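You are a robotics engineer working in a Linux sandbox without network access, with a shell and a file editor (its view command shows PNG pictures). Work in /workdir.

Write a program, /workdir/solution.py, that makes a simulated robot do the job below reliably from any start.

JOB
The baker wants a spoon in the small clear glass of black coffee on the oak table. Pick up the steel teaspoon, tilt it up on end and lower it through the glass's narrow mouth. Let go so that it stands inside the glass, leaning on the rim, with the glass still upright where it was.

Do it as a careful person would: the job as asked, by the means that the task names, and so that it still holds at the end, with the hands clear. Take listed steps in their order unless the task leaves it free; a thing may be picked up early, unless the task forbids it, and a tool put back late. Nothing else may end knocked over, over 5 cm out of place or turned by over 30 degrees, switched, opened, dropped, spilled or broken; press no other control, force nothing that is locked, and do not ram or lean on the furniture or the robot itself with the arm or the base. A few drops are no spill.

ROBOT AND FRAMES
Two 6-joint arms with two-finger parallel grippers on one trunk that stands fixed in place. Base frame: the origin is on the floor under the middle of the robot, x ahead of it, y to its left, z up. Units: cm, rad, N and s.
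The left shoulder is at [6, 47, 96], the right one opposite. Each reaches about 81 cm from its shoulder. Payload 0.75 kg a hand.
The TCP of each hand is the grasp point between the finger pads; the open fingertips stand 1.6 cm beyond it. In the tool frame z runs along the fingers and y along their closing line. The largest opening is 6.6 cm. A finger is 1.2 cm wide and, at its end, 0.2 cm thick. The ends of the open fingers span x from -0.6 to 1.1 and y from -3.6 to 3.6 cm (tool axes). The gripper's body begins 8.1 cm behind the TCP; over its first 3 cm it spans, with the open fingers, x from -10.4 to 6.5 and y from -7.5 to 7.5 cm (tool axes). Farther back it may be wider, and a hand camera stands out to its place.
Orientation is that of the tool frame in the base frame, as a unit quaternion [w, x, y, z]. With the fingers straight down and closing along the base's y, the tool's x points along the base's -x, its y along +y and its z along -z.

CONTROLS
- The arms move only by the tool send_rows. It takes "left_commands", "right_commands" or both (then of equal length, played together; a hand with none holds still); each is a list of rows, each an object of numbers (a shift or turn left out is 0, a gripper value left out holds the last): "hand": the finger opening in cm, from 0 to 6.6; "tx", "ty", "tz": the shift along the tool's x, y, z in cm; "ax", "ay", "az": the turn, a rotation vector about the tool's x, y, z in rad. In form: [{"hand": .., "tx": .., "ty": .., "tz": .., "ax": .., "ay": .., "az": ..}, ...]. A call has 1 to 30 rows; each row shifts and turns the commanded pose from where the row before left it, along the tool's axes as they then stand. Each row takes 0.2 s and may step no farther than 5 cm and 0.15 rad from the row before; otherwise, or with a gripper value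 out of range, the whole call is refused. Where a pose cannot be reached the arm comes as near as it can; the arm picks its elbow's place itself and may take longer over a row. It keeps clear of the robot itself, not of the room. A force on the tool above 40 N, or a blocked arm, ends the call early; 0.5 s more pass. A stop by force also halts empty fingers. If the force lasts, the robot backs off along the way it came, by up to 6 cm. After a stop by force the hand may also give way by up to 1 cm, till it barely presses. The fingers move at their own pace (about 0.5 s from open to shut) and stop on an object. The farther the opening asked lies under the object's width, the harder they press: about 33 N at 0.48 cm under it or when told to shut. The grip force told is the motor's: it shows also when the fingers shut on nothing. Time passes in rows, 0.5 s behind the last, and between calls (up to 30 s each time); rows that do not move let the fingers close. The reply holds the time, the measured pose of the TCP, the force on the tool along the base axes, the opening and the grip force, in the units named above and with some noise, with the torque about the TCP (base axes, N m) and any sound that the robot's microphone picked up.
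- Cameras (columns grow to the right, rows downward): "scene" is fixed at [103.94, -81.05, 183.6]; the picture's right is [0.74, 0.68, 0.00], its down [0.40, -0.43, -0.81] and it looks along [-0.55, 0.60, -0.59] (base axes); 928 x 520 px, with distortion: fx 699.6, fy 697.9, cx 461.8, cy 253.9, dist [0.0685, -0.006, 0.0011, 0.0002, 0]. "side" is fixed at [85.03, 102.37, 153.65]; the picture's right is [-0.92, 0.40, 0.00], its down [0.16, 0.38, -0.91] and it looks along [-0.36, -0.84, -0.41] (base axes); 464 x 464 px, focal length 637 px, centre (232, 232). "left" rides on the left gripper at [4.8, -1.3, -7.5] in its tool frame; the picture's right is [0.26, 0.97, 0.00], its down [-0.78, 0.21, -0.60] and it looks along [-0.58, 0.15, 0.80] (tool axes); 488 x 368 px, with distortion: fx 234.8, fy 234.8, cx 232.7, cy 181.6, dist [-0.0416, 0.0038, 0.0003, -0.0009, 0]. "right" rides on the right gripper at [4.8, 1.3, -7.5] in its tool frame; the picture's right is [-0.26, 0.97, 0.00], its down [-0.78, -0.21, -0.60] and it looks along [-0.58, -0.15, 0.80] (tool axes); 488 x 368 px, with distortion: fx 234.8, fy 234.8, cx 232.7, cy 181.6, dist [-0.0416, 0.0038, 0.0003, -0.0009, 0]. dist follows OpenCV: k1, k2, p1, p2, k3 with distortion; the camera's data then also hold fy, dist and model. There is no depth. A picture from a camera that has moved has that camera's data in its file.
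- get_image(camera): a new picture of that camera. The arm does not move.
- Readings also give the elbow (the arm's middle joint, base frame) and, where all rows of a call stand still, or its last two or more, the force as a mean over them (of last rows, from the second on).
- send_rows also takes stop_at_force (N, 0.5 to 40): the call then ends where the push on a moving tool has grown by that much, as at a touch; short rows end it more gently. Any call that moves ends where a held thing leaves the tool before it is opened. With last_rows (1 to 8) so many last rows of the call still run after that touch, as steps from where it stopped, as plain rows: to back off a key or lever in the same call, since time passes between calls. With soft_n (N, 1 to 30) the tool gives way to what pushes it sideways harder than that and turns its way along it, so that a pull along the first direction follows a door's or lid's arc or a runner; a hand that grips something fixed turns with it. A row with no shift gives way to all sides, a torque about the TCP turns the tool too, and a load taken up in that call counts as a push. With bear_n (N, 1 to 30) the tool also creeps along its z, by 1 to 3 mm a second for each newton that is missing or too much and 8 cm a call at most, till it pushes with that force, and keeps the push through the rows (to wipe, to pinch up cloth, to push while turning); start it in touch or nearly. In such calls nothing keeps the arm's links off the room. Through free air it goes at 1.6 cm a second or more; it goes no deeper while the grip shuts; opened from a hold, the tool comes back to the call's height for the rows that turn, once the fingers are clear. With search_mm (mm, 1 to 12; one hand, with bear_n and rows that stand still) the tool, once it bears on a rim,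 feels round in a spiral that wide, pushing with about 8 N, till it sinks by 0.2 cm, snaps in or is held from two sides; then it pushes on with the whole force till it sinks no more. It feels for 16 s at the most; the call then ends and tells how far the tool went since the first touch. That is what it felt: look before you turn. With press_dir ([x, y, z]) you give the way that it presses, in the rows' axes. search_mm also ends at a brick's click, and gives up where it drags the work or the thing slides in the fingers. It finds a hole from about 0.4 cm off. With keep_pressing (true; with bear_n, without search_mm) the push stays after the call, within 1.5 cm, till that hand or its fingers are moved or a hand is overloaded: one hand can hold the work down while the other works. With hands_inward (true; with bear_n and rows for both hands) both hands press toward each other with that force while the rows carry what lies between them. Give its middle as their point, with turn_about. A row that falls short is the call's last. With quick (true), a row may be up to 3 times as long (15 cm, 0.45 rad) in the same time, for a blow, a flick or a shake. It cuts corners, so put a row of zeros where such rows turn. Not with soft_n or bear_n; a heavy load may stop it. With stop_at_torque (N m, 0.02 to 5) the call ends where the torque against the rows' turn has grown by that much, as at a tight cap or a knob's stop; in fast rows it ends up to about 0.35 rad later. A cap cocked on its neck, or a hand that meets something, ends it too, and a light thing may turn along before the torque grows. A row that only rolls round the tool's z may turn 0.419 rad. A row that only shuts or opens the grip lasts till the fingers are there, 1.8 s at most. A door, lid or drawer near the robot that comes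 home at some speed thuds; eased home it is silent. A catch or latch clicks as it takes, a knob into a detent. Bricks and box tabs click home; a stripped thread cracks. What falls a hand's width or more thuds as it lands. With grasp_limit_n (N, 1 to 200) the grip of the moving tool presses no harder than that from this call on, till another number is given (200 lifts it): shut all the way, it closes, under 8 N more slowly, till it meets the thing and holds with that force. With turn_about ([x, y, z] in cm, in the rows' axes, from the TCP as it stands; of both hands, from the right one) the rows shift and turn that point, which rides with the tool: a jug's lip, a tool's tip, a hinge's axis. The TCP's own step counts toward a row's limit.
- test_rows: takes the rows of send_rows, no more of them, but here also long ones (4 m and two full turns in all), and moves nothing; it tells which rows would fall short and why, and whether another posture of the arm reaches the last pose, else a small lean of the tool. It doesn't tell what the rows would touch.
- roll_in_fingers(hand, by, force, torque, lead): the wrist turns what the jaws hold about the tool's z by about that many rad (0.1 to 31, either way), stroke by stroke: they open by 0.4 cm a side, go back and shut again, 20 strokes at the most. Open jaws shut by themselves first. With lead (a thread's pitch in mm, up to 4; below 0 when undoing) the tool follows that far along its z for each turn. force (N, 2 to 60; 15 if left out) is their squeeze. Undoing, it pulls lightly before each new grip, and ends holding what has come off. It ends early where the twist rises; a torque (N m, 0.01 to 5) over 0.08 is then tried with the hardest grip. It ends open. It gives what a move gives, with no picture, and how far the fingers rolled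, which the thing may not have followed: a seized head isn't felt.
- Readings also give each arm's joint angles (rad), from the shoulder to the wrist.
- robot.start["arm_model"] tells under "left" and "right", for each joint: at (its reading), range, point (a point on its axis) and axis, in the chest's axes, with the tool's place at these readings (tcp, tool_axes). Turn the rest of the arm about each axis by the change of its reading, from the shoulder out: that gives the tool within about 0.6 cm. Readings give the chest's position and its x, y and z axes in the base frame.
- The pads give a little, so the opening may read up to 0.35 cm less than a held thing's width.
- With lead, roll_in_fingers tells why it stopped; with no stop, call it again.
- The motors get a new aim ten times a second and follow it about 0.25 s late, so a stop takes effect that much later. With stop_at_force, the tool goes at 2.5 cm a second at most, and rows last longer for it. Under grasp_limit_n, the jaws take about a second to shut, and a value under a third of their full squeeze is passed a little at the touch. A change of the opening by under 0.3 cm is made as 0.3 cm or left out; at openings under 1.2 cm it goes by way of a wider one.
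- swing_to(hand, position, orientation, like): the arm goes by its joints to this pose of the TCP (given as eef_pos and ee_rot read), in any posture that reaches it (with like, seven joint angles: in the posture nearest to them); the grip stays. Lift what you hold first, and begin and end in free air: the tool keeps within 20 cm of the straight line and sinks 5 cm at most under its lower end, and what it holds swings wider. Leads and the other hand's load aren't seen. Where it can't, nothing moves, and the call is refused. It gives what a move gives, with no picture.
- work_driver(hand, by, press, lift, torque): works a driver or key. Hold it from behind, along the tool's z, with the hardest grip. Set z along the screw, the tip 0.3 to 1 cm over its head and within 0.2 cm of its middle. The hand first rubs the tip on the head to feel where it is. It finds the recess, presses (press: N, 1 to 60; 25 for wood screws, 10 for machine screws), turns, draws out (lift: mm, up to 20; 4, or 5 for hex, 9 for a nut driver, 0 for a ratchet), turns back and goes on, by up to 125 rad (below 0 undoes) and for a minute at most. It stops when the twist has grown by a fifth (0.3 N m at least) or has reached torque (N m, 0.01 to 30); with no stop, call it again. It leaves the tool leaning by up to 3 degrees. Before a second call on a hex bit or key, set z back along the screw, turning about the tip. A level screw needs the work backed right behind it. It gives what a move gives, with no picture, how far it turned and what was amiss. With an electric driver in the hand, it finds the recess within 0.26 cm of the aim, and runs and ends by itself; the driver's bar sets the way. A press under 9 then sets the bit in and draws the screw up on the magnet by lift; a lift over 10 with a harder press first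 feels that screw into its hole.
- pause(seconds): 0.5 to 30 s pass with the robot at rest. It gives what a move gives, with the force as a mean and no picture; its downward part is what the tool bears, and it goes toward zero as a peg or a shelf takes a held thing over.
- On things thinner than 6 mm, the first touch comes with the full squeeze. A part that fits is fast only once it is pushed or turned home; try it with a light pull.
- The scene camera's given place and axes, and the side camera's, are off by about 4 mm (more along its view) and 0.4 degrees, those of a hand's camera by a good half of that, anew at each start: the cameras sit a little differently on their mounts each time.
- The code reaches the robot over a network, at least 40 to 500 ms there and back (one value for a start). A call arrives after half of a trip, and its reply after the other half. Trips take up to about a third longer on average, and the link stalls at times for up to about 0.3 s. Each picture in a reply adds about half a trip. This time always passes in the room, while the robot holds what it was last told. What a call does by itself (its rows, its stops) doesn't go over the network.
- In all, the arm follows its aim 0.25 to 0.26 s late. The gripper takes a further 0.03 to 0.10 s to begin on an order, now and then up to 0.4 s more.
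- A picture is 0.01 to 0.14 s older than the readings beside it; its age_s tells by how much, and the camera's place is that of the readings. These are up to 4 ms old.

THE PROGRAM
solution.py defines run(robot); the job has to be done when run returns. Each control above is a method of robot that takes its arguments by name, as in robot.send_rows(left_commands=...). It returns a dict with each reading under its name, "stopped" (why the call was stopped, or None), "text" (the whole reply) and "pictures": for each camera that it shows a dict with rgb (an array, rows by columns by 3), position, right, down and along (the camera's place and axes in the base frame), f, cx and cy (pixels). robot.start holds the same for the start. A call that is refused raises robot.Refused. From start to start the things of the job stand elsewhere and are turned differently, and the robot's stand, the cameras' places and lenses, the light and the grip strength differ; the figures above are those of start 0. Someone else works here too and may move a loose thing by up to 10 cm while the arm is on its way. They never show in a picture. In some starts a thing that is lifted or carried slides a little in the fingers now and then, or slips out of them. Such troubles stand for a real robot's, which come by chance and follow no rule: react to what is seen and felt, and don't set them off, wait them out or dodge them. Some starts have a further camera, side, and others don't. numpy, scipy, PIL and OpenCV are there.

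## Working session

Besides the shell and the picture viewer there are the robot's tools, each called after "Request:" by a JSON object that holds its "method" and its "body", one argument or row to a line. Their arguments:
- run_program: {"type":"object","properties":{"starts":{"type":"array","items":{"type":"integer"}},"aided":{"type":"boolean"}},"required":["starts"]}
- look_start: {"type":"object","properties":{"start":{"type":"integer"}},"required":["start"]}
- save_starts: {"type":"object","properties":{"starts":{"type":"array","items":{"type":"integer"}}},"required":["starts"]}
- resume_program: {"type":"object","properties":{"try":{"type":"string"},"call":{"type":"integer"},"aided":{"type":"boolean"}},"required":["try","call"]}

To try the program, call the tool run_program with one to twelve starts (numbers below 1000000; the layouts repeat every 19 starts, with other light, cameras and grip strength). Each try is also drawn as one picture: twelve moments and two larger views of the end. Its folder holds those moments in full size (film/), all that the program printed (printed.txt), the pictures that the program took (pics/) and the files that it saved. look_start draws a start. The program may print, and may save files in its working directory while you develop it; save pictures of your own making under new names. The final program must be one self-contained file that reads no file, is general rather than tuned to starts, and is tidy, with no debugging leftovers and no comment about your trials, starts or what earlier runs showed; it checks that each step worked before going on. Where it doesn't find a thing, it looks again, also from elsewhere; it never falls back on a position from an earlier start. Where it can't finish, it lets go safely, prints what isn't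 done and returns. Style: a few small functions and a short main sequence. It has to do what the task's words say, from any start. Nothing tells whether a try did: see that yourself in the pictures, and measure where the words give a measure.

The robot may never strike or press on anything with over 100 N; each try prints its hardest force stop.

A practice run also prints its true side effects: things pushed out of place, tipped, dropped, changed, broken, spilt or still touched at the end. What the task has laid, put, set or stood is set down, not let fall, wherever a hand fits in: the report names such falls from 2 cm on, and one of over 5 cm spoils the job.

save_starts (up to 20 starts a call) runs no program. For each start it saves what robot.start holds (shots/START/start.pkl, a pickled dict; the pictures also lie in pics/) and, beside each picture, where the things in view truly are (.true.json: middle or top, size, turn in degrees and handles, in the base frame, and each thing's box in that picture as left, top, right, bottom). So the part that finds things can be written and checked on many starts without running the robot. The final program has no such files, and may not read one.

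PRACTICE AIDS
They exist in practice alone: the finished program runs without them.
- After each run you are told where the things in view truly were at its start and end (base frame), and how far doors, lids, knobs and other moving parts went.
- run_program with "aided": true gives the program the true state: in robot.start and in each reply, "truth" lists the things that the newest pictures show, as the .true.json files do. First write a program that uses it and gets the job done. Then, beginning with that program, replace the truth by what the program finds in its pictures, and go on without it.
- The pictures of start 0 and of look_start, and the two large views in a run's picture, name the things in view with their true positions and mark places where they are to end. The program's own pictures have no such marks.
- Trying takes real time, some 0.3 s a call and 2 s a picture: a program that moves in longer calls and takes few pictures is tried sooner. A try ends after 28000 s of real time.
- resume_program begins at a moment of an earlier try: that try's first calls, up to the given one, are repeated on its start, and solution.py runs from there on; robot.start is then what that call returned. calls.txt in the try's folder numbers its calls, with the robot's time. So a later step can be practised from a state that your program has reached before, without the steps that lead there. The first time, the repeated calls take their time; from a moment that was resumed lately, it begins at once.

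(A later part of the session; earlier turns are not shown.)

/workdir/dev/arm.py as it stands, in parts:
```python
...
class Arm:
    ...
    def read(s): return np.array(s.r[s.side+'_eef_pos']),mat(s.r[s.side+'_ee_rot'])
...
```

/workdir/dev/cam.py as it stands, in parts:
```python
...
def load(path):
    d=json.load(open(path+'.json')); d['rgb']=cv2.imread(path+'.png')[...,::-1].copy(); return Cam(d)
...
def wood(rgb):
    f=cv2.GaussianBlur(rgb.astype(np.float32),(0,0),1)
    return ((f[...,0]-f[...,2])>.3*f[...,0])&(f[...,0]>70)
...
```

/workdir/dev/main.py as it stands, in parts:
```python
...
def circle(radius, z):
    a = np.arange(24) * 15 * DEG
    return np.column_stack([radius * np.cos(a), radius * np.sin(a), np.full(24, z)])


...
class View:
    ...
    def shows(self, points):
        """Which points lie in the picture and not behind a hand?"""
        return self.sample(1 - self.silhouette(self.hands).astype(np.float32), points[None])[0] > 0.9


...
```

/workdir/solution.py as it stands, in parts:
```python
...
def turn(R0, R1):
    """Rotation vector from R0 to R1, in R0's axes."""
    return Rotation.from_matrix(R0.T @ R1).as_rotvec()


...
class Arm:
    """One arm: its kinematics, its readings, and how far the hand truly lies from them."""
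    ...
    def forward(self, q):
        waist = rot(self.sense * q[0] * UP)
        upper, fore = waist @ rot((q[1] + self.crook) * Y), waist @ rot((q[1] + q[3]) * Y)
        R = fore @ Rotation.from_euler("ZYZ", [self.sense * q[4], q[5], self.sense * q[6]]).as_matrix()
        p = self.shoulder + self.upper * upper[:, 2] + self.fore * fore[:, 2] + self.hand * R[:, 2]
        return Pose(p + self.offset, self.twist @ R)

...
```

View /tmp/a.png

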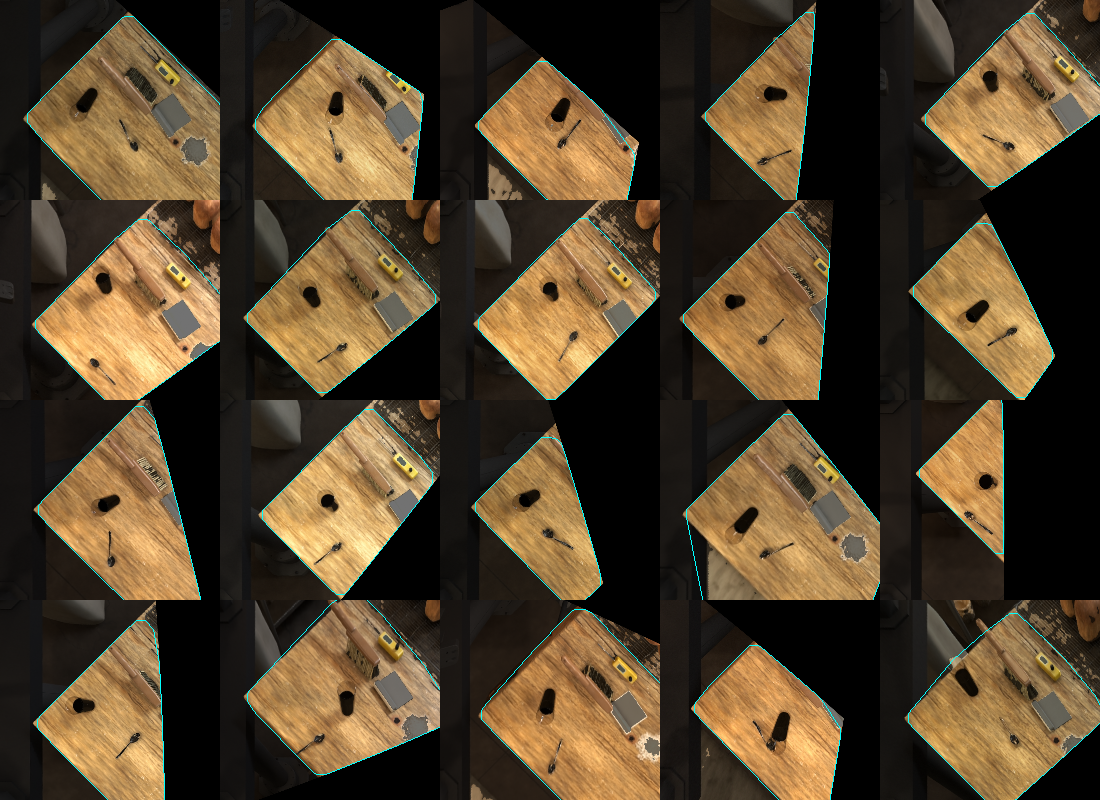

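```bash
cd /workdir; cat > dev/t8.py <<'E'
import pickle,numpy as np,cv2
rows=[]
for r,s in enumerate((0,2,6)):
    L=pickle.load(open(f'runs/007_start{s}/log.pkl','rb'))
    c=np.array([l[0] for l in L]); q=np.array([l[1] for l in L])
    e=(c-q)[2:]; dq=np.diff(q,axis=0)[1:]; dc=np.diff(c,axis=0)[1:]
    t=[]
    for k,j in enumerate((0,1,3,4,5,6)):
        im=np.full((200,200,3),255,np.uint8); cv2.rectangle(im,(0,0),(199,199),(0,0,0))
        for g in range(-4,5): cv2.line(im,(0,100+g*20),(200,100+g*20),(220,220,220) if g else (100,100,100))
        cv2.line(im,(100,0),(100,200),(100,100,100))
        for a,b,p in zip(dq[:,j],e[:,j],np.abs(dc[:,j])<1e-6):
            cv2.circle(im,(int(100+np.clip(a*1000,-98,98)),int(100-b*2000)),2,(0,0,255) if p else (255,0,0),-1)
        cv2.putText(im,f's{s} j{j}',(3,14),0,.45,(0,0,0)); t.append(im)
    rows.append(np.hstack(t))
cv2.imwrite('/tmp/a.png',np.vstack(rows))
E
python dev/t8.py
```

```text
(no output)
```

View /tmp/a.png

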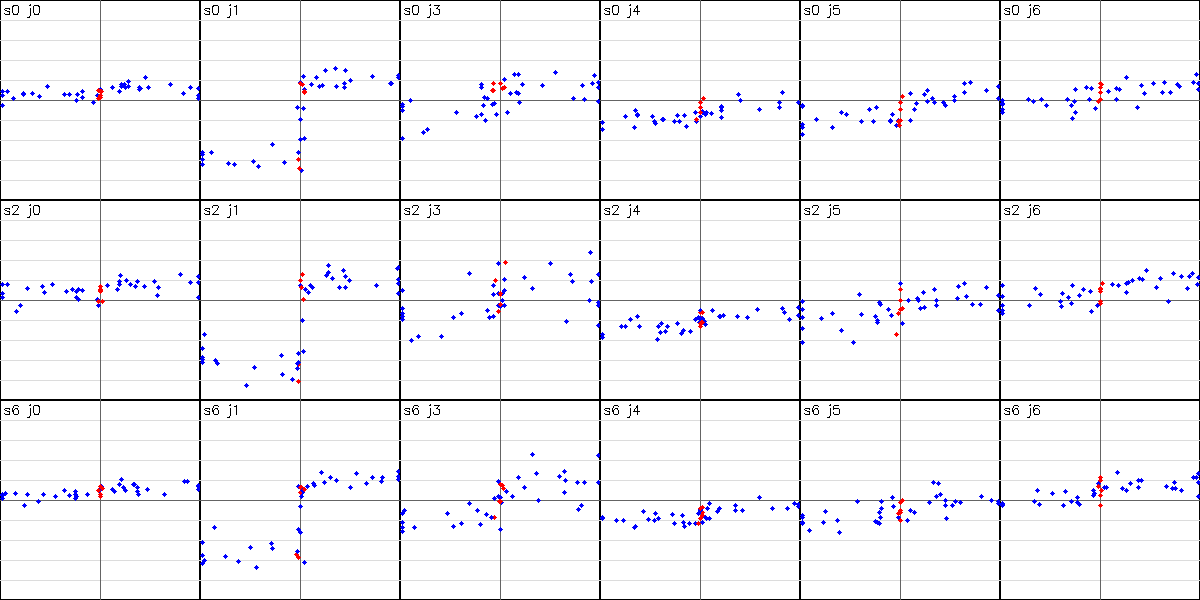

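```bash
cd /workdir; cat > dev/t8.py <<'E'
import pickle,numpy as np,cv2,sys,types
sys.path.insert(0,'/workdir')
import solution as S
rows=[]
for r,s in enumerate((0,2,6)):
    st=pickle.load(open(f'shots/{s}/start.pkl','rb')); arm=S.Arm(types.SimpleNamespace(start=st),'left')
    L=pickle.load(open(f'runs/007_start{s}/log.pkl','rb'))
    c=np.array([l[0] for l in L]); q=np.array([l[1] for l in L])
    qm=q
    tau=[]
    for l in L:
        a=arm.forward(l[1]); t=[]
        for d in 1e-4*np.eye(7):
            b=arm.forward(l[1]+d); t.append(((b.p-a.p)/100@l[2]+a.R@S.turn(a.R,b.R)@l[3])/1e-4)
        tau.append(t)
    tau=np.array(tau)[2:]
    e=(c-q)[2:]; dq=np.diff(q,axis=0)[1:]; dc=np.diff(c,axis=0)[1:]
    t=[]
    for k,j in enumerate((0,1,3,4,5,6)):
        im=np.full((200,200,3),255,np.uint8); cv2.rectangle(im,(0,0),(199,199),(0,0,0))
        for g in range(-4,5): cv2.line(im,(0,100+g*20),(200,100+g*20),(220,220,220) if g else (100,100,100))
        cv2.line(im,(100,0),(100,200),(100,100,100)); sc=90/np.abs(tau[:,j]).max()
        for a,b,d in zip(tau[:,j],e[:,j],dq[:,j]):
            cv2.circle(im,(int(100+a*sc),int(100-b*2000)),2,(0,0,255) if d>0.004 else (255,0,0) if d<-0.004 else (0,160,0),-1)
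        cv2.putText(im,f's{s} j{j} {90/sc:.2f}Nm',(3,14),0,.45,(0,0,0)); t.append(im)
        k=np.polyfit(tau[:,j],e[:,j],1); print(s,j,'slope %.4f off %.4f res %.4f'%(*k,np.std(np.polyval(k,tau[:,j])-e[:,j])),'tau+ %.2f tau- %.2f'%(np.median(tau[dq[:,j]>.004,j]),np.median(tau[dq[:,j]<-.004,j])))
    rows.append(np.hstack(t))
cv2.imwrite('/tmp/a.png',np.vstack(rows))
E
python dev/t8.py
```

```text
0 0 slope -0.0028 off 0.0041 res 0.0026 tau+ -0.29 tau- 0.29
0 1 slope -0.0024 off -0.0052 res 0.0177 tau+ 1.40 tau- -0.26
0 3 slope -0.0011 off 0.0019 res 0.0064 tau+ -2.13 tau- 4.90
0 4 slope -0.0135 off -0.0066 res 0.0034 tau+ -0.11 tau- 0.09
0 5 slope -0.0009 off -0.0040 res 0.0060 tau+ -0.45 tau- 0.73
0 6 slope -0.0796 off 0.0025 res 0.0041 tau+ -0.02 tau- 0.03
2 0 slope -0.0035 off 0.0053 res 0.0038 tau+ -0.41 tau- 0.29
2 1 slope -0.0022 off -0.0078 res 0.0202 tau+ 0.94 tau- 0.16
2 3 slope -0.0014 off 0.0011 res 0.0086 tau+ -3.96 tau- 3.24
2 4 slope -0.0096 off -0.0107 res 0.0035 tau+ -0.11 tau- 0.07
2 5 slope -0.0002 off -0.0039 res 0.0072 tau+ -0.43 tau- 0.62
2 6 slope -0.0682 off 0.0047 res 0.0050 tau+ -0.02 tau- 0.04
6 0 slope -0.0042 off 0.0043 res 0.0023 tau+ -0.23 tau- 0.21
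6 1 slope -0.0016 off -0.0049 res 0.0163 tau+ 0.04 tau- 0.12
6 3 slope -0.0016 off 0.0003 res 0.0062 tau+ -3.12 tau- 5.73
6 4 slope -0.0082 off -0.0074 res 0.0033 tau+ -0.02 tau- -0.00
6 5 slope -0.0005 off -0.0049 res 0.0054 tau+ -0.98 tau- 1.02
6 6 slope -0.0510 off 0.0043 res 0.0042 tau+ -0.02 tau- 0.04
```

View /tmp/a.png

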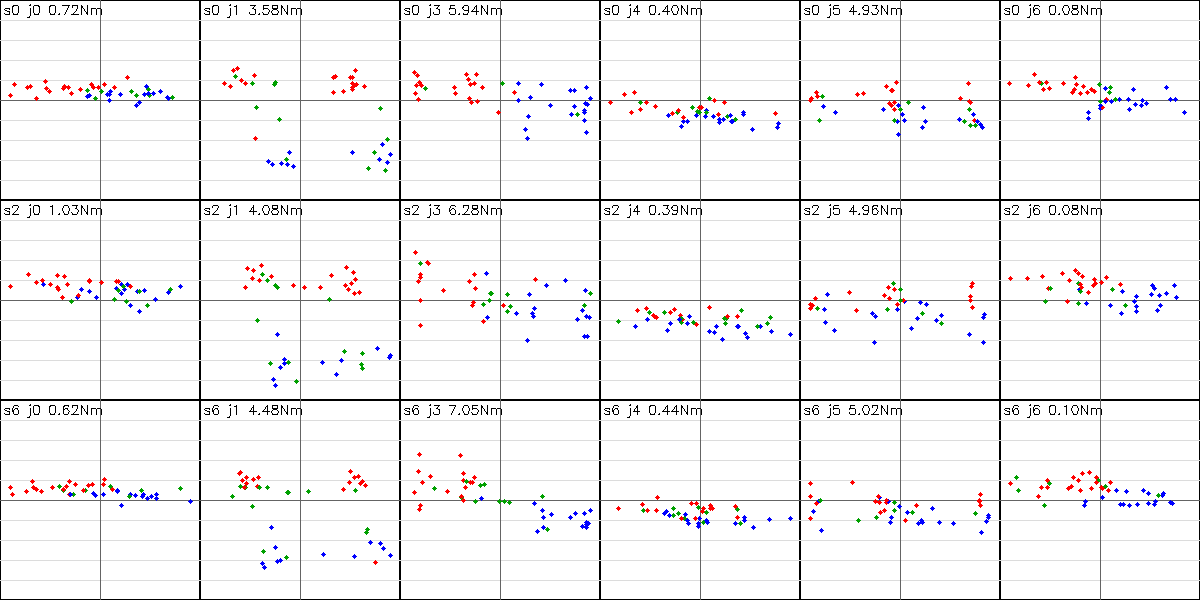

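```bash
cd /workdir; mkdir -p dev/parts; cat > dev/parts/1_shapes.py <<'E'
"""Stand the teaspoon, bowl down, in the glass of coffee.

The nearer arm pinches the handle, first sliding the spoon closer if it lies too far off for that.
It turns the spoon on end and lowers it into the glass, while the other hand's camera watches.
Lengths are in cm. Places are those on a chart of the table's top, begun from the scene camera.
The hands' cameras are tied to it by the wood's grain, which also tells where the hands truly are.
"""
import copy
import itertools
from collections import namedtuple

import cv2
import numpy as np
from scipy.optimize import least_squares
from scipy.spatial import cKDTree
from scipy.spatial.transform import Rotation

TABLE, CLEAR = 90.0, 12.0               # the top's height; the height over it at which hands travel
GLASS_HEIGHT, GLASS_RADIUS, GLASS_FLOOR = 8.5, 3.3, 0.5
GRIP_AT, NECK_AT = -2.8, 1.0            # along the spoon, from its middle toward the bowl
FINGERTIP = np.array([0.5, 0.0, 1.6])   # in the tool frame
OPEN, AJAR, STRADDLE, LOOSE = 6.6, 4.0, 2.0, 0.65               # finger openings
PLAY = np.array([.002, .017, 0, .007, .003, .004, .003])        # by how much each joint trails its command
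X, Y, UP = np.eye(3)
DEG = np.pi / 180

Pose = namedtuple("Pose", "p R")


class Setback(Exception):
    """A step did not work out."""


# ---------------------------------------------------------------- shapes

def unit(v):
    return v / np.linalg.norm(v)


def rot(vector):
    return Rotation.from_rotvec(vector).as_matrix()


def turn(R0, R1):
    """Rotation vector from R0 to R1, in R0's axes."""
    return Rotation.from_matrix(R0.T @ R1).as_rotvec()


def triad(a, b):
    """Axes with x along a and y toward b."""
    z = unit(np.cross(a, b))
    return np.column_stack([unit(a), np.cross(z, unit(a)), z])


def heading(v):
    return np.arctan2(v[1], v[0])


def place(pose, points):
    return pose.p + points @ pose.R.T


def compose(a, b):
    return Pose(place(a, b.p), a.R @ b.R)


def relative(a, b):
    return Pose((b.p - a.p) @ a.R, a.R.T @ b.R)


def shifted(pose, by):
    return Pose(pose.p + by, pose.R)


def block(xs, ys, zs):
    return np.array(list(itertools.product(xs, ys, zs)), float)


def circle(radius, z, count=24):
    a = np.arange(count) * 2 * np.pi / count
    return np.column_stack([radius * np.cos(a), radius * np.sin(a), np.full(count, z)])


def spoon_shape():
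    """Convex pieces of the spoon as it lies on z = 0, with its bowl toward +x."""
    sections = [  # x, height of the edges, half width, depth under the edges
        (-7.0, .25, .15, .15), (-6.7, .22, .36, .16), (-5.7, .18, .40, .18), (-4.5, .33, .39, .18),
        (-3.3, .56, .36, .18), (-1.3, .95, .29, .18), (0.7, 1.27, .22, .18), (1.9, 1.40, .19, .20),
        (2.6, 1.30, .30, .25), (3.1, 1.20, .90, .60), (3.9, 1.10, 1.32, .95), (4.8, 1.00, 1.43, 1.0),
        (5.7, .93, 1.22, .80), (6.5, .87, .75, .45), (7.0, .83, .15, .10)]
    a = np.linspace(0, np.pi, 5)
    ribs = [np.column_stack([np.full(5, x), w * np.cos(a), h - d * np.sin(a)]) for x, h, w, d in sections]
    return [np.vstack([r0, (r0 + r1) / 2, r1]) for r0, r1 in zip(ribs, ribs[1:])]


def hand_shape(gap):
    """Convex pieces of a gripper in its tool frame: two fingers, their rail, the cameras, the wrist."""
    g = gap / 2
    tip, root = block((-.1, 1.1), (g, g + .2), (1.6,)), block((-1.5, 2.0), (g + .45, g + 3), (-4.5,))
    finger = np.vstack([tip + (root - tip) * t for t in np.linspace(0, 1, 5)])
    return [finger, finger * (1, -1, 1),
            block(np.linspace(-3.5, 3.5, 3), np.linspace(-7.5, 7.5, 6), (-8.1, -11.5)),
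            block(np.linspace(-10.4, 6.5, 7), (-2.5, 0, 2.5), (-8.1, -11, -14)),
            block((-4, 0, 4), (-4, 0, 4), (-14, -18, -22))]


SPOON = spoon_shape()
SPOON_POINTS = np.vstack(SPOON)[::4]
SPOON_TIP, SPOON_GRIP = np.array([7.0, 0, 0.8]), np.array([GRIP_AT, 0, 0.6])
COFFEE = np.vstack([circle(2.3, 0.5), circle(2.8, 5.5)])

# What is looked for: its outline, the rating by which its pixels stand out, how far a fit may shift
# it along its axes and turn it about them round the pivot, and the least contrast that it shows.
Kind = namedtuple("Kind", "name shape rating spread pivot least")
GLASS = Kind("glass", [COFFEE], "dark", np.array([.8, .8, 0, 0, 0, 0]), np.zeros(3), 0.3)
LYING = Kind("spoon", SPOON, "odd", np.array([.5, .4, 0, 0, 0, .05]), 2 * X, 0.22)
HELD = Kind("held spoon", SPOON[6:], "new", np.array([.6, .4, .4, .3, .12, .05]), SPOON_GRIP, 0.15)


def off_glass(points, glass):
    """Least distance of the points from the glass."""
    d = points - glass
    return np.hypot(np.maximum(np.hypot(d[:, 0], d[:, 1]) - GLASS_RADIUS, 0),
                    np.maximum(d[:, 2] - GLASS_HEIGHT, 0)).min()


E
cat > dev/parts/2_seeing.py <<'E'
# ---------------------------------------------------------------- seeing

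class View:
    """A picture, its camera, and the pieces of hands that may hide things in it."""

    def __init__(self, picture):
        self.rgb = picture["rgb"].astype(np.float32)
        axes = np.column_stack([picture["right"], picture["down"], picture["along"]])
        self.pose = Pose(np.array(picture["position"], float), Rotation.from_matrix(axes).as_matrix())
        self.f = np.array([picture["f"], picture.get("fy", picture["f"])])
        self.centre = np.array([picture["cx"], picture["cy"]])
        self.dist = np.array(picture.get("dist", np.zeros(5)), float)
        self.grade()
        self.open, self.new = np.ones_like(self.wood), None

    def grade(self):
        """Rate each pixel: is it wood, how unlike the wood round it is it, how much darker?"""
        red, _, blue = cv2.split(cv2.GaussianBlur(self.rgb, (0, 0), 1))
        self.warmth = (red - blue) / max(np.percentile(red - blue, 95), 40)
        self.wood = ((red - blue > 0.25 * red) & (self.warmth > 0.35)).astype(np.float32)
        weight = self.wood[..., None]
        usual = (self.rgb * weight).sum((0, 1)) / (weight.sum() + 1)
        total, share = (cv2.GaussianBlur(image, (0, 0), 14) for image in (self.rgb * weight, self.wood))
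        around = (total + 0.02 * usual) / (share[..., None] + 0.02)
        pale = 1 - (self.rgb[..., 0] - self.rgb[..., 2]) / np.maximum(around[..., 0] - around[..., 2], 5)
        shade = np.log((around[..., 1] + 8) / (self.rgb[..., 1] + 8))
        self.odd = np.clip(np.clip(pale, 0, 1) + 0.6 * np.abs(shade) - 0.12, 0, 1).astype(np.float32)
        self.dark = np.clip(shade / 1.2, 0, 1).astype(np.float32)

    def compare(self, earlier):
        """Rate each pixel by how far it differs from an earlier view, apart from changes of the light."""
        now, then = (np.log(cv2.GaussianBlur(view.rgb, (0, 0), 0.6) + 10) for view in (self, earlier))
        change = np.clip(128 + 100 * (now - then), 0, 255).astype(np.uint8)
        self.new = np.clip(cv2.absdiff(change, cv2.medianBlur(change, 51)).max(2) / 25, 0, 1).astype(np.float32)

    def moved(self, change):
        other = copy.copy(self)
        other.pose = Pose(self.pose.p + change[:3], rot(change[3:]) @ self.pose.R)
        return other

    def pixels(self, points):
        q = (points - self.pose.p) @ self.pose.R
        x, y = (np.clip(q[..., i] / np.maximum(q[..., 2], 1e-3), -2, 2) for i in (0, 1))
        k1, k2, p1, p2, k3 = self.dist
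        r = x * x + y * y
        g = 1 + r * (k1 + r * (k2 + r * k3))
        return self.centre + self.f * np.stack([x * g + 2 * p1 * x * y + p2 * (r + 2 * x * x),
                                                y * g + 2 * p2 * x * y + p1 * (r + 2 * y * y)], -1)

    def rays(self, pixels):
        flat = cv2.undistortPoints(((pixels - self.centre) / self.f).reshape(-1, 1, 2), np.eye(3), self.dist)
        return np.column_stack([flat[:, 0], np.ones(len(flat))]) @ self.pose.R.T

    def on_table(self, pixels):
        rays = self.rays(pixels)
        return self.pose.p + rays * (TABLE - self.pose.p[2]) / rays[:, 2:]

    def sample(self, image, points, beyond=0.0):
        return cv2.remap(image, self.pixels(points).astype(np.float32), None, cv2.INTER_LINEAR, borderValue=beyond)

    def silhouette(self, pieces, corner=0, zoom=1, size=None):
        mask = np.zeros(self.wood.shape if size is None else size[::-1], np.uint8)
        for piece in pieces:
            hull = cv2.convexHull(np.round((self.pixels(piece) - corner) * zoom * 8).astype(np.int32))
            cv2.fillConvexPoly(mask, hull, 1, cv2.LINE_8, 3)
        return mask

    def behind(self, pieces):
        """This view, less what the pieces hide."""
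        other = copy.copy(self)
        other.open = self.open * (1 - self.silhouette(pieces))
        return other

    def grain(self, grid):
        """The wood's grain seen from above, and where it is seen well."""
        sight = self.pose.p - grid
        seen = self.sample(cv2.erode(self.wood, np.ones((5, 5))), grid) > 0.99
        seen = (seen & (sight[..., 2] > 0.3 * np.linalg.norm(sight, axis=-1))).astype(np.float32)
        light = np.log(self.sample(self.rgb[..., 1].copy(), grid) + 5) * seen
        fine, coarse = (cv2.GaussianBlur(light, (0, 0), s) / (cv2.GaussianBlur(seen, (0, 0), s) + 1e-4) for s in (1, 6))
        return (fine - coarse) * seen, seen


class Chart:
    """The table's top from above, as far as the arms reach: its grain and its outline."""
    STEP = 0.2
    GRID = np.dstack(np.meshgrid(np.arange(10, 100, STEP), np.arange(-60, 60, STEP), TABLE))

    def __init__(self, view):
        self.grain, self.seen = view.grain(self.GRID)
        bare = (view.sample(view.wood * view.warmth, self.GRID) > 0.55).astype(np.uint8)
        bare = cv2.morphologyEx(bare, cv2.MORPH_OPEN, np.ones((17, 17)))
        top = max(cv2.findContours(bare, cv2.RETR_EXTERNAL, cv2.CHAIN_APPROX_SIMPLE)[0], key=cv2.contourArea)
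        self.outline = (self.GRID[0, 0, :2] + self.STEP * cv2.convexHull(top)[:, 0]).astype(np.float32)
        self.middle = self.GRID[bare > 0].mean(0)

    def inside(self, points):
        """How far the points lie inside the known outline."""
        return min(cv2.pointPolygonTest(self.outline, point[:2].tolist(), True) for point in points)

    def add(self, view):
        """Fill in grain that no view has shown so far."""
        grain, seen = view.grain(self.GRID)
        fresh = (seen > self.seen) & (np.linalg.norm(self.GRID - view.pose.p, axis=-1) < 40)
        self.grain[fresh], self.seen[fresh] = grain[fresh], 1

    def match(self, view, reach, half):
        """Pixels of a view, and the places that have the same grain."""
        (grain, seen), pixels, places = view.grain(self.GRID), [], []
        both = cv2.blur(seen * self.seen, (2 * half + 1,) * 2)
        edge = reach + half
        for i, j in edge + 6 * np.argwhere(both[edge:-edge:6, edge:-edge:6] > 0.8):
            patch, area = (np.s_[i - n:i + n + 1, j - n:j + n + 1] for n in (half, edge))
            alike = cv2.matchTemplate(self.grain[area], grain[patch], cv2.TM_CCOEFF_NORMED)
            _, best, _, (a, b) = cv2.minMaxLoc(alike)
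            if best > 0.5 and 0 < min(a, b) and max(a, b) < 2 * reach:
                fine = [(v[0] - v[2]) / (2 * (v[0] + v[2] - 2 * v[1]) - 1e-9)
                        for v in (alike[b, a - 1:a + 2], alike[b - 1:b + 2, a])]
                pixels.append(view.pixels(self.GRID[i, j]))
                places.append(self.GRID[i, j] + self.STEP * np.array([a - reach + fine[0], b - reach + fine[1], 0]))
        return np.array(pixels), np.array(places)

    def tie(self, view):
        """The view with its camera moved so that it agrees with the chart, or None."""
        def misfit(c):
            return np.r_[(view.moved(c).on_table(pixels) - places)[:, :2].ravel() / 0.1, c[:3] / 2, c[3:] / 0.2]

        change = np.zeros(6)
        for reach, half in ((25, 14), (7, 12), (3, 10), (3, 10)):
            pixels, places = self.match(view.moved(change), reach, half)
            if len(pixels) < 12:
                note("   tie failed", reach, len(pixels))
                return None
            for loss in ("soft_l1", "cauchy"):
                change = least_squares(misfit, change, loss=loss).x
        note("   tie", len(pixels), np.median(np.abs(misfit(change))), change[:3], change[3:] / DEG)
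        plausible = np.linalg.norm(change[:3]) < 4 and np.linalg.norm(change[3:]) < 12 * DEG
        return view.moved(change) if plausible and len(pixels) >= 30 and np.median(np.abs(misfit(change))) < 0.6 else None


def probes(view, shape, pose, band, count=150):
    """Points in a thing's frame that are seen just inside and just outside its outline; None if it is hidden."""
    pieces = [place(pose, piece) for piece in shape]
    points = np.vstack(pieces)
    if view.sample(view.open, points[None]).mean() < 0.5:
        return None
    pixels, depth = view.pixels(points), (points - view.pose.p) @ view.pose.R[:, 2]
    zoom = 25 * max(np.median(depth), 5) / view.f[0]
    pad = (25 * band + 5) / zoom
    corner = pixels.min(0) - pad
    mask = view.silhouette(pieces, corner, zoom, ((pixels.max(0) + pad - corner) * zoom).astype(int))
    sides = []
    for side in (mask, 1 - mask):
        near = np.argwhere((side > 0) & (cv2.distanceTransform(side, cv2.DIST_L2, 3) < 25 * band))[:, ::-1]
        near = corner + near[np.random.default_rng(0).integers(len(near), size=count)] / zoom
        found = view.pose.p + view.rays(near) * depth[cKDTree(pixels).query(near)[1], None]
        sides.append((found[view.sample(view.open, found[None])[0] > 0.9] - pose.p) @ pose.R)
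    return sides if min(map(len, sides)) > 0.4 * count else None


def contrast(view, kind, sides, places, turns):
    """For each of many poses: how much higher the rating is inside the outline than outside."""
    inside, outside = (view.sample(getattr(view, kind.rating), places[:, None] + s @ turns.transpose(0, 2, 1)).mean(1)
                       for s in sides)
    return inside - outside


def fit(views, kind, start):
    """The pose near the given one whose outline suits the views best, and its mean contrast."""
    random, pose, best, width = np.random.default_rng(0), start, np.zeros(6), np.ones(6)
    for band in (0.9, 0.6, 0.4):
        seen = [(view, sides) for view in views if (sides := probes(view, kind.shape, pose, band))]
        if not seen:
            return pose, 0.0
        for _ in range(4):
            draws = best + width * random.normal(size=(300, 6)) * (np.arange(300) > 0)[:, None]
            turns = start.R @ rot((draws * kind.spread)[:, 3:])
            places = place(start, kind.pivot + (draws * kind.spread)[:, :3]) - turns @ kind.pivot
            scores = np.mean([contrast(view, kind, sides, places, turns) for view, sides in seen], 0)
            order = np.argsort(0.002 * (draws ** 2).sum(1) - scores)
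            best, width = draws[order[0]], 0.4 * width + 0.6 * draws[order[:15]].std(0)
        pose, width = Pose(places[order[0]], turns[order[0]]), np.maximum(width, 0.25)
    return pose, scores[order[0]]


def spots(view, kind, height, inner, outer):
    """Places on the table over which a round patch stands out from what is round it."""
    grid = Chart.GRID[::2, ::2]
    radius = 2 * Chart.STEP * np.hypot(*np.mgrid[-20:21, -20:21])
    disc, ring = radius < inner, (radius > outer) & (radius < outer + 1)
    rating = view.sample(getattr(view, kind.rating), grid + height * UP, 1.0)
    standing_out = cv2.filter2D(rating, -1, disc / disc.sum() - ring / ring.sum())
    among_wood = cv2.filter2D(view.sample(view.wood, grid + height * UP), -1, ring / ring.sum()) > 0.5
    peaks = (standing_out == cv2.dilate(standing_out, np.ones((7, 7)))) & (standing_out > 0.1) & among_wood
    return grid[peaks][np.argsort(-standing_out[peaks])[:8]]


def guesses(view, kind):
    """Poses in which the glass or the lying spoon may be; a spoon is tried every way round from its bowl."""
    if kind is GLASS:
        return [Pose(spot, np.eye(3)) for spot in spots(view, kind, 4, 2.3, 5.5)]
    found, jitter = [], np.random.default_rng(0).uniform(-1, 1, (150, 3)) * (0.5, 0.5, 0.27)
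    for bowl in spots(view, kind, 0.8, 1.2, 2.6):
        tried = []
        for R in rot(np.arange(0, 2 * np.pi, 0.5)[:, None] * UP):
            if sides := probes(view, SPOON, Pose(bowl - 4.8 * R[:, 0], R), 0.8, 80):
                turns = rot(jitter[:, 2:] * UP) @ R
                places = bowl + jitter * (1, 1, 0) - 4.8 * turns[:, :, 0]
                scores = contrast(view, kind, sides, places, turns)
                tried.append((scores.max(), Pose(places[scores.argmax()], turns[scores.argmax()])))
        found += [pose for _, pose in sorted(tried, key=lambda t: -t[0])[:1]]
    return found


E
cat > dev/t9.py <<'E'
import pickle,sys,json,time,numpy as np,cv2
from multiprocessing import Pool
src=open('/workdir/dev/parts/1_shapes.py').read()+open('/workdir/dev/parts/2_seeing.py').read()
def note(*a): pass
exec(src)
np.set_printoptions(precision=2,suppress=True,linewidth=200)
def one(s):
    cv2.setNumThreads(1)
    st=pickle.load(open(f'shots/{s}/start.pkl','rb'))
    T={t['name']:t for t in json.load(open(f'shots/{s}/pics/000_scene.true.json'))['things']}
    t0=time.time(); V=View(st['pictures']['scene']); C=Chart(V); out=f'{s:2d} '
    g=sorted([fit([V],GLASS,p) for p in guesses(V,GLASS)],key=lambda f:-f[1])
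    tg=np.array(T['coffee glass']['centre']); ts=np.array(T['teaspoon']['centre'])
    out+=f"glass {g[0][1]:.2f} {(g[0][0].p-tg)[:2]} false {max([f[1] for f in g if np.linalg.norm((f[0].p-tg)[:2])>3],default=0):.2f} | "
    W=V.behind([g[0][0].p+COFFEE])
    f=sorted([fit([W],LYING,p) for p in guesses(W,LYING)],key=lambda f:-f[1])
    ok=lambda p: np.linalg.norm((p.p-ts)[:2])<2.5 and abs((heading(p.R[:,0])/DEG-T['teaspoon']['yaw']+180)%360-180)<10
    fa=[x for x in f if not ok(x[0])]
    out+=f"spoon {max([x[1] for x in f if ok(x[0])],default=0):.2f} {(f[0][0].p-ts)[:2]} in {C.inside(place(f[0][0],SPOON_POINTS)):.1f} false "+' '.join(f"{x[1]:.2f}{x[0].p[:2].round(0)}in{C.inside([x[0].p]):.0f}" for x in fa[:2])+f" t {time.time()-t0:.1f} area {cv2.contourArea(C.outline):.0f} xmin {C.outline[:,0].min():.0f}"
    return out
if __name__=='__main__':
    for o in Pool(4).map(one,range(20)): print(o)
E
nproc; OMP_NUM_THREADS=1 python dev/t9.py
```

```text
2
 0 glass 0.53 [-0.1   0.48] false 0.09 | spoon 0.49 [0.03 0.75] in 23.9 false 0.21[84.  3.]in11 0.20[76. 14.]in24 t 2.0 area 4482 xmin 23
 1 glass 0.50 [ 0.22 -0.14] false 0.14 | spoon 0.50 [0.29 0.41] in 15.2 false 0.21[56.  8.]in22 0.21[85. -5.]in2 t 1.9 area 3466 xmin 26
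 2 glass 0.56 [ 0.63 -0.3 ] false 0.10 | spoon 0.48 [ 0.53 -0.07] in 8.0 false 0.21[84. 10.]in-3 0.18[11. 54.]in-40 t 1.9 area 2572 xmin 27
 3 glass 0.53 [ 0.33 -0.29] false 0.06 | spoon 0.48 [ 0.02 -0.12] in 3.7 false 0.15[46. 23.]in2 0.12[67. 20.]in2 t 1.3 area 1750 xmin 30
 4 glass 0.42 [0.07 0.78] false 0.14 | spoon 0.55 [-0.12  0.46] in 8.4 false 0.18[ 81. -16.]in5 0.16[ 87. -38.]in-13 t 2.2 area 2680 xmin 30
 5 glass 0.53 [ 0.29 -0.45] false 0.10 | spoon 0.49 [ 0.16 -0.41] in 6.1 false 0.33[88.  7.]in11 0.15[ 83. -34.]in-11 t 2.0 area 3332 xmin 26
 6 glass 0.50 [0.44 0.16] false 0.15 | spoon 0.45 [0.48 0.24] in 8.4 false 0.15[ 87. -28.]in-11 0.15[ 80. -39.]in-13 t 1.8 area 2946 xmin 23
 7 glass 0.46 [ 0.7  -0.56] false 0.13 | spoon 0.40 [ 0.49 -0.58] in 9.9 false 0.26[ 99. -29.]in-19 0.15[ 84. -36.]in-12 t 1.8 area 2768 xmin 27
 8 glass 0.47 [-1.06  0.47] false 0.11 | spoon 0.45 [-0.95  0.55] in 16.1 false 0.13[77.  1.]in1 0.09[ 38. -62.]in-36 t 1.6 area 3020 xmin 21
 9 glass 0.60 [-0.66  0.02] false 0.09 | spoon 0.48 [-0.59  0.03] in 7.2 false 0.23[61. 15.]in14 0.13[46. 18.]in2 t 1.6 area 2058 xmin 25
10 glass 0.54 [0.68 0.37] false 0.05 | spoon 0.54 [0.74 0.37] in 6.6 false 0.30[56. 19.]in12 0.26[55.  9.]in18 t 1.6 area 3254 xmin 27
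11 glass 0.45 [-0.51 -0.79] false 0.10 | spoon 0.49 [-0.71 -0.51] in 2.0 false 0.28[92.  2.]in-0 0.27[ 97. -11.]in-3 t 1.7 area 2690 xmin 29
12 glass 0.47 [-0.08 -0.44] false 0.07 | spoon 0.47 [-0.25 -0.13] in 7.6 false 0.28[60. 17.]in12 0.15[ 62. -21.]in-1 t 1.5 area 1880 xmin 26
13 glass 0.58 [-0.21 -1.07] false 0.16 | spoon 0.46 [-0.31 -0.93] in 12.2 false 0.25[84.  9.]in12 0.12[ 80. -15.]in0 t 1.7 area 4352 xmin 22
14 glass 0.44 [1.49 0.08] false 0.10 | spoon 0.49 [1.51 0.16] in 2.4 false 0.21[51. 10.]in4 0.08[33. 60.]in-45 t 1.0 area 1240 xmin 28
15 glass 0.55 [ 0.39 -1.1 ] false 0.10 | spoon 0.61 [ 0.15 -0.89] in 9.1 false 0.32[63. 19.]in14 0.17[77. -2.]in-3 t 1.6 area 2306 xmin 27
16 glass 0.52 [ 0.48 -0.86] false 0.15 | spoon 0.30 [ 0.3  -1.06] in -0.3 false 0.29[ 34. -58.]in-30 0.24[ 89. -52.]in-23 t 1.3 area 2748 xmin 23
17 glass 0.53 [-0.71 -0.81] false 0.11 | spoon 0.38 [-0.77 -0.81] in 5.2 false 0.30[ 9. 62.]in-51 0.14[83. 62.]in-2 t 0.9 area 4283 xmin 29
18 glass 0.61 [-0.3  -0.04] false 0.08 | spoon 0.43 [-0.43 -0.05] in 12.4 false 0.32[53. 13.]in14 0.20[76. 55.]in-0 t 1.0 area 2412 xmin 26
19 glass 0.59 [0.38 0.37] false 0.16 | spoon 0.32 [0.04 0.19] in 15.0 false 0.24[ 39. -51.]in-28 0.21[ 45. -57.]in-30 t 0.8 area 2898 xmin 23
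```

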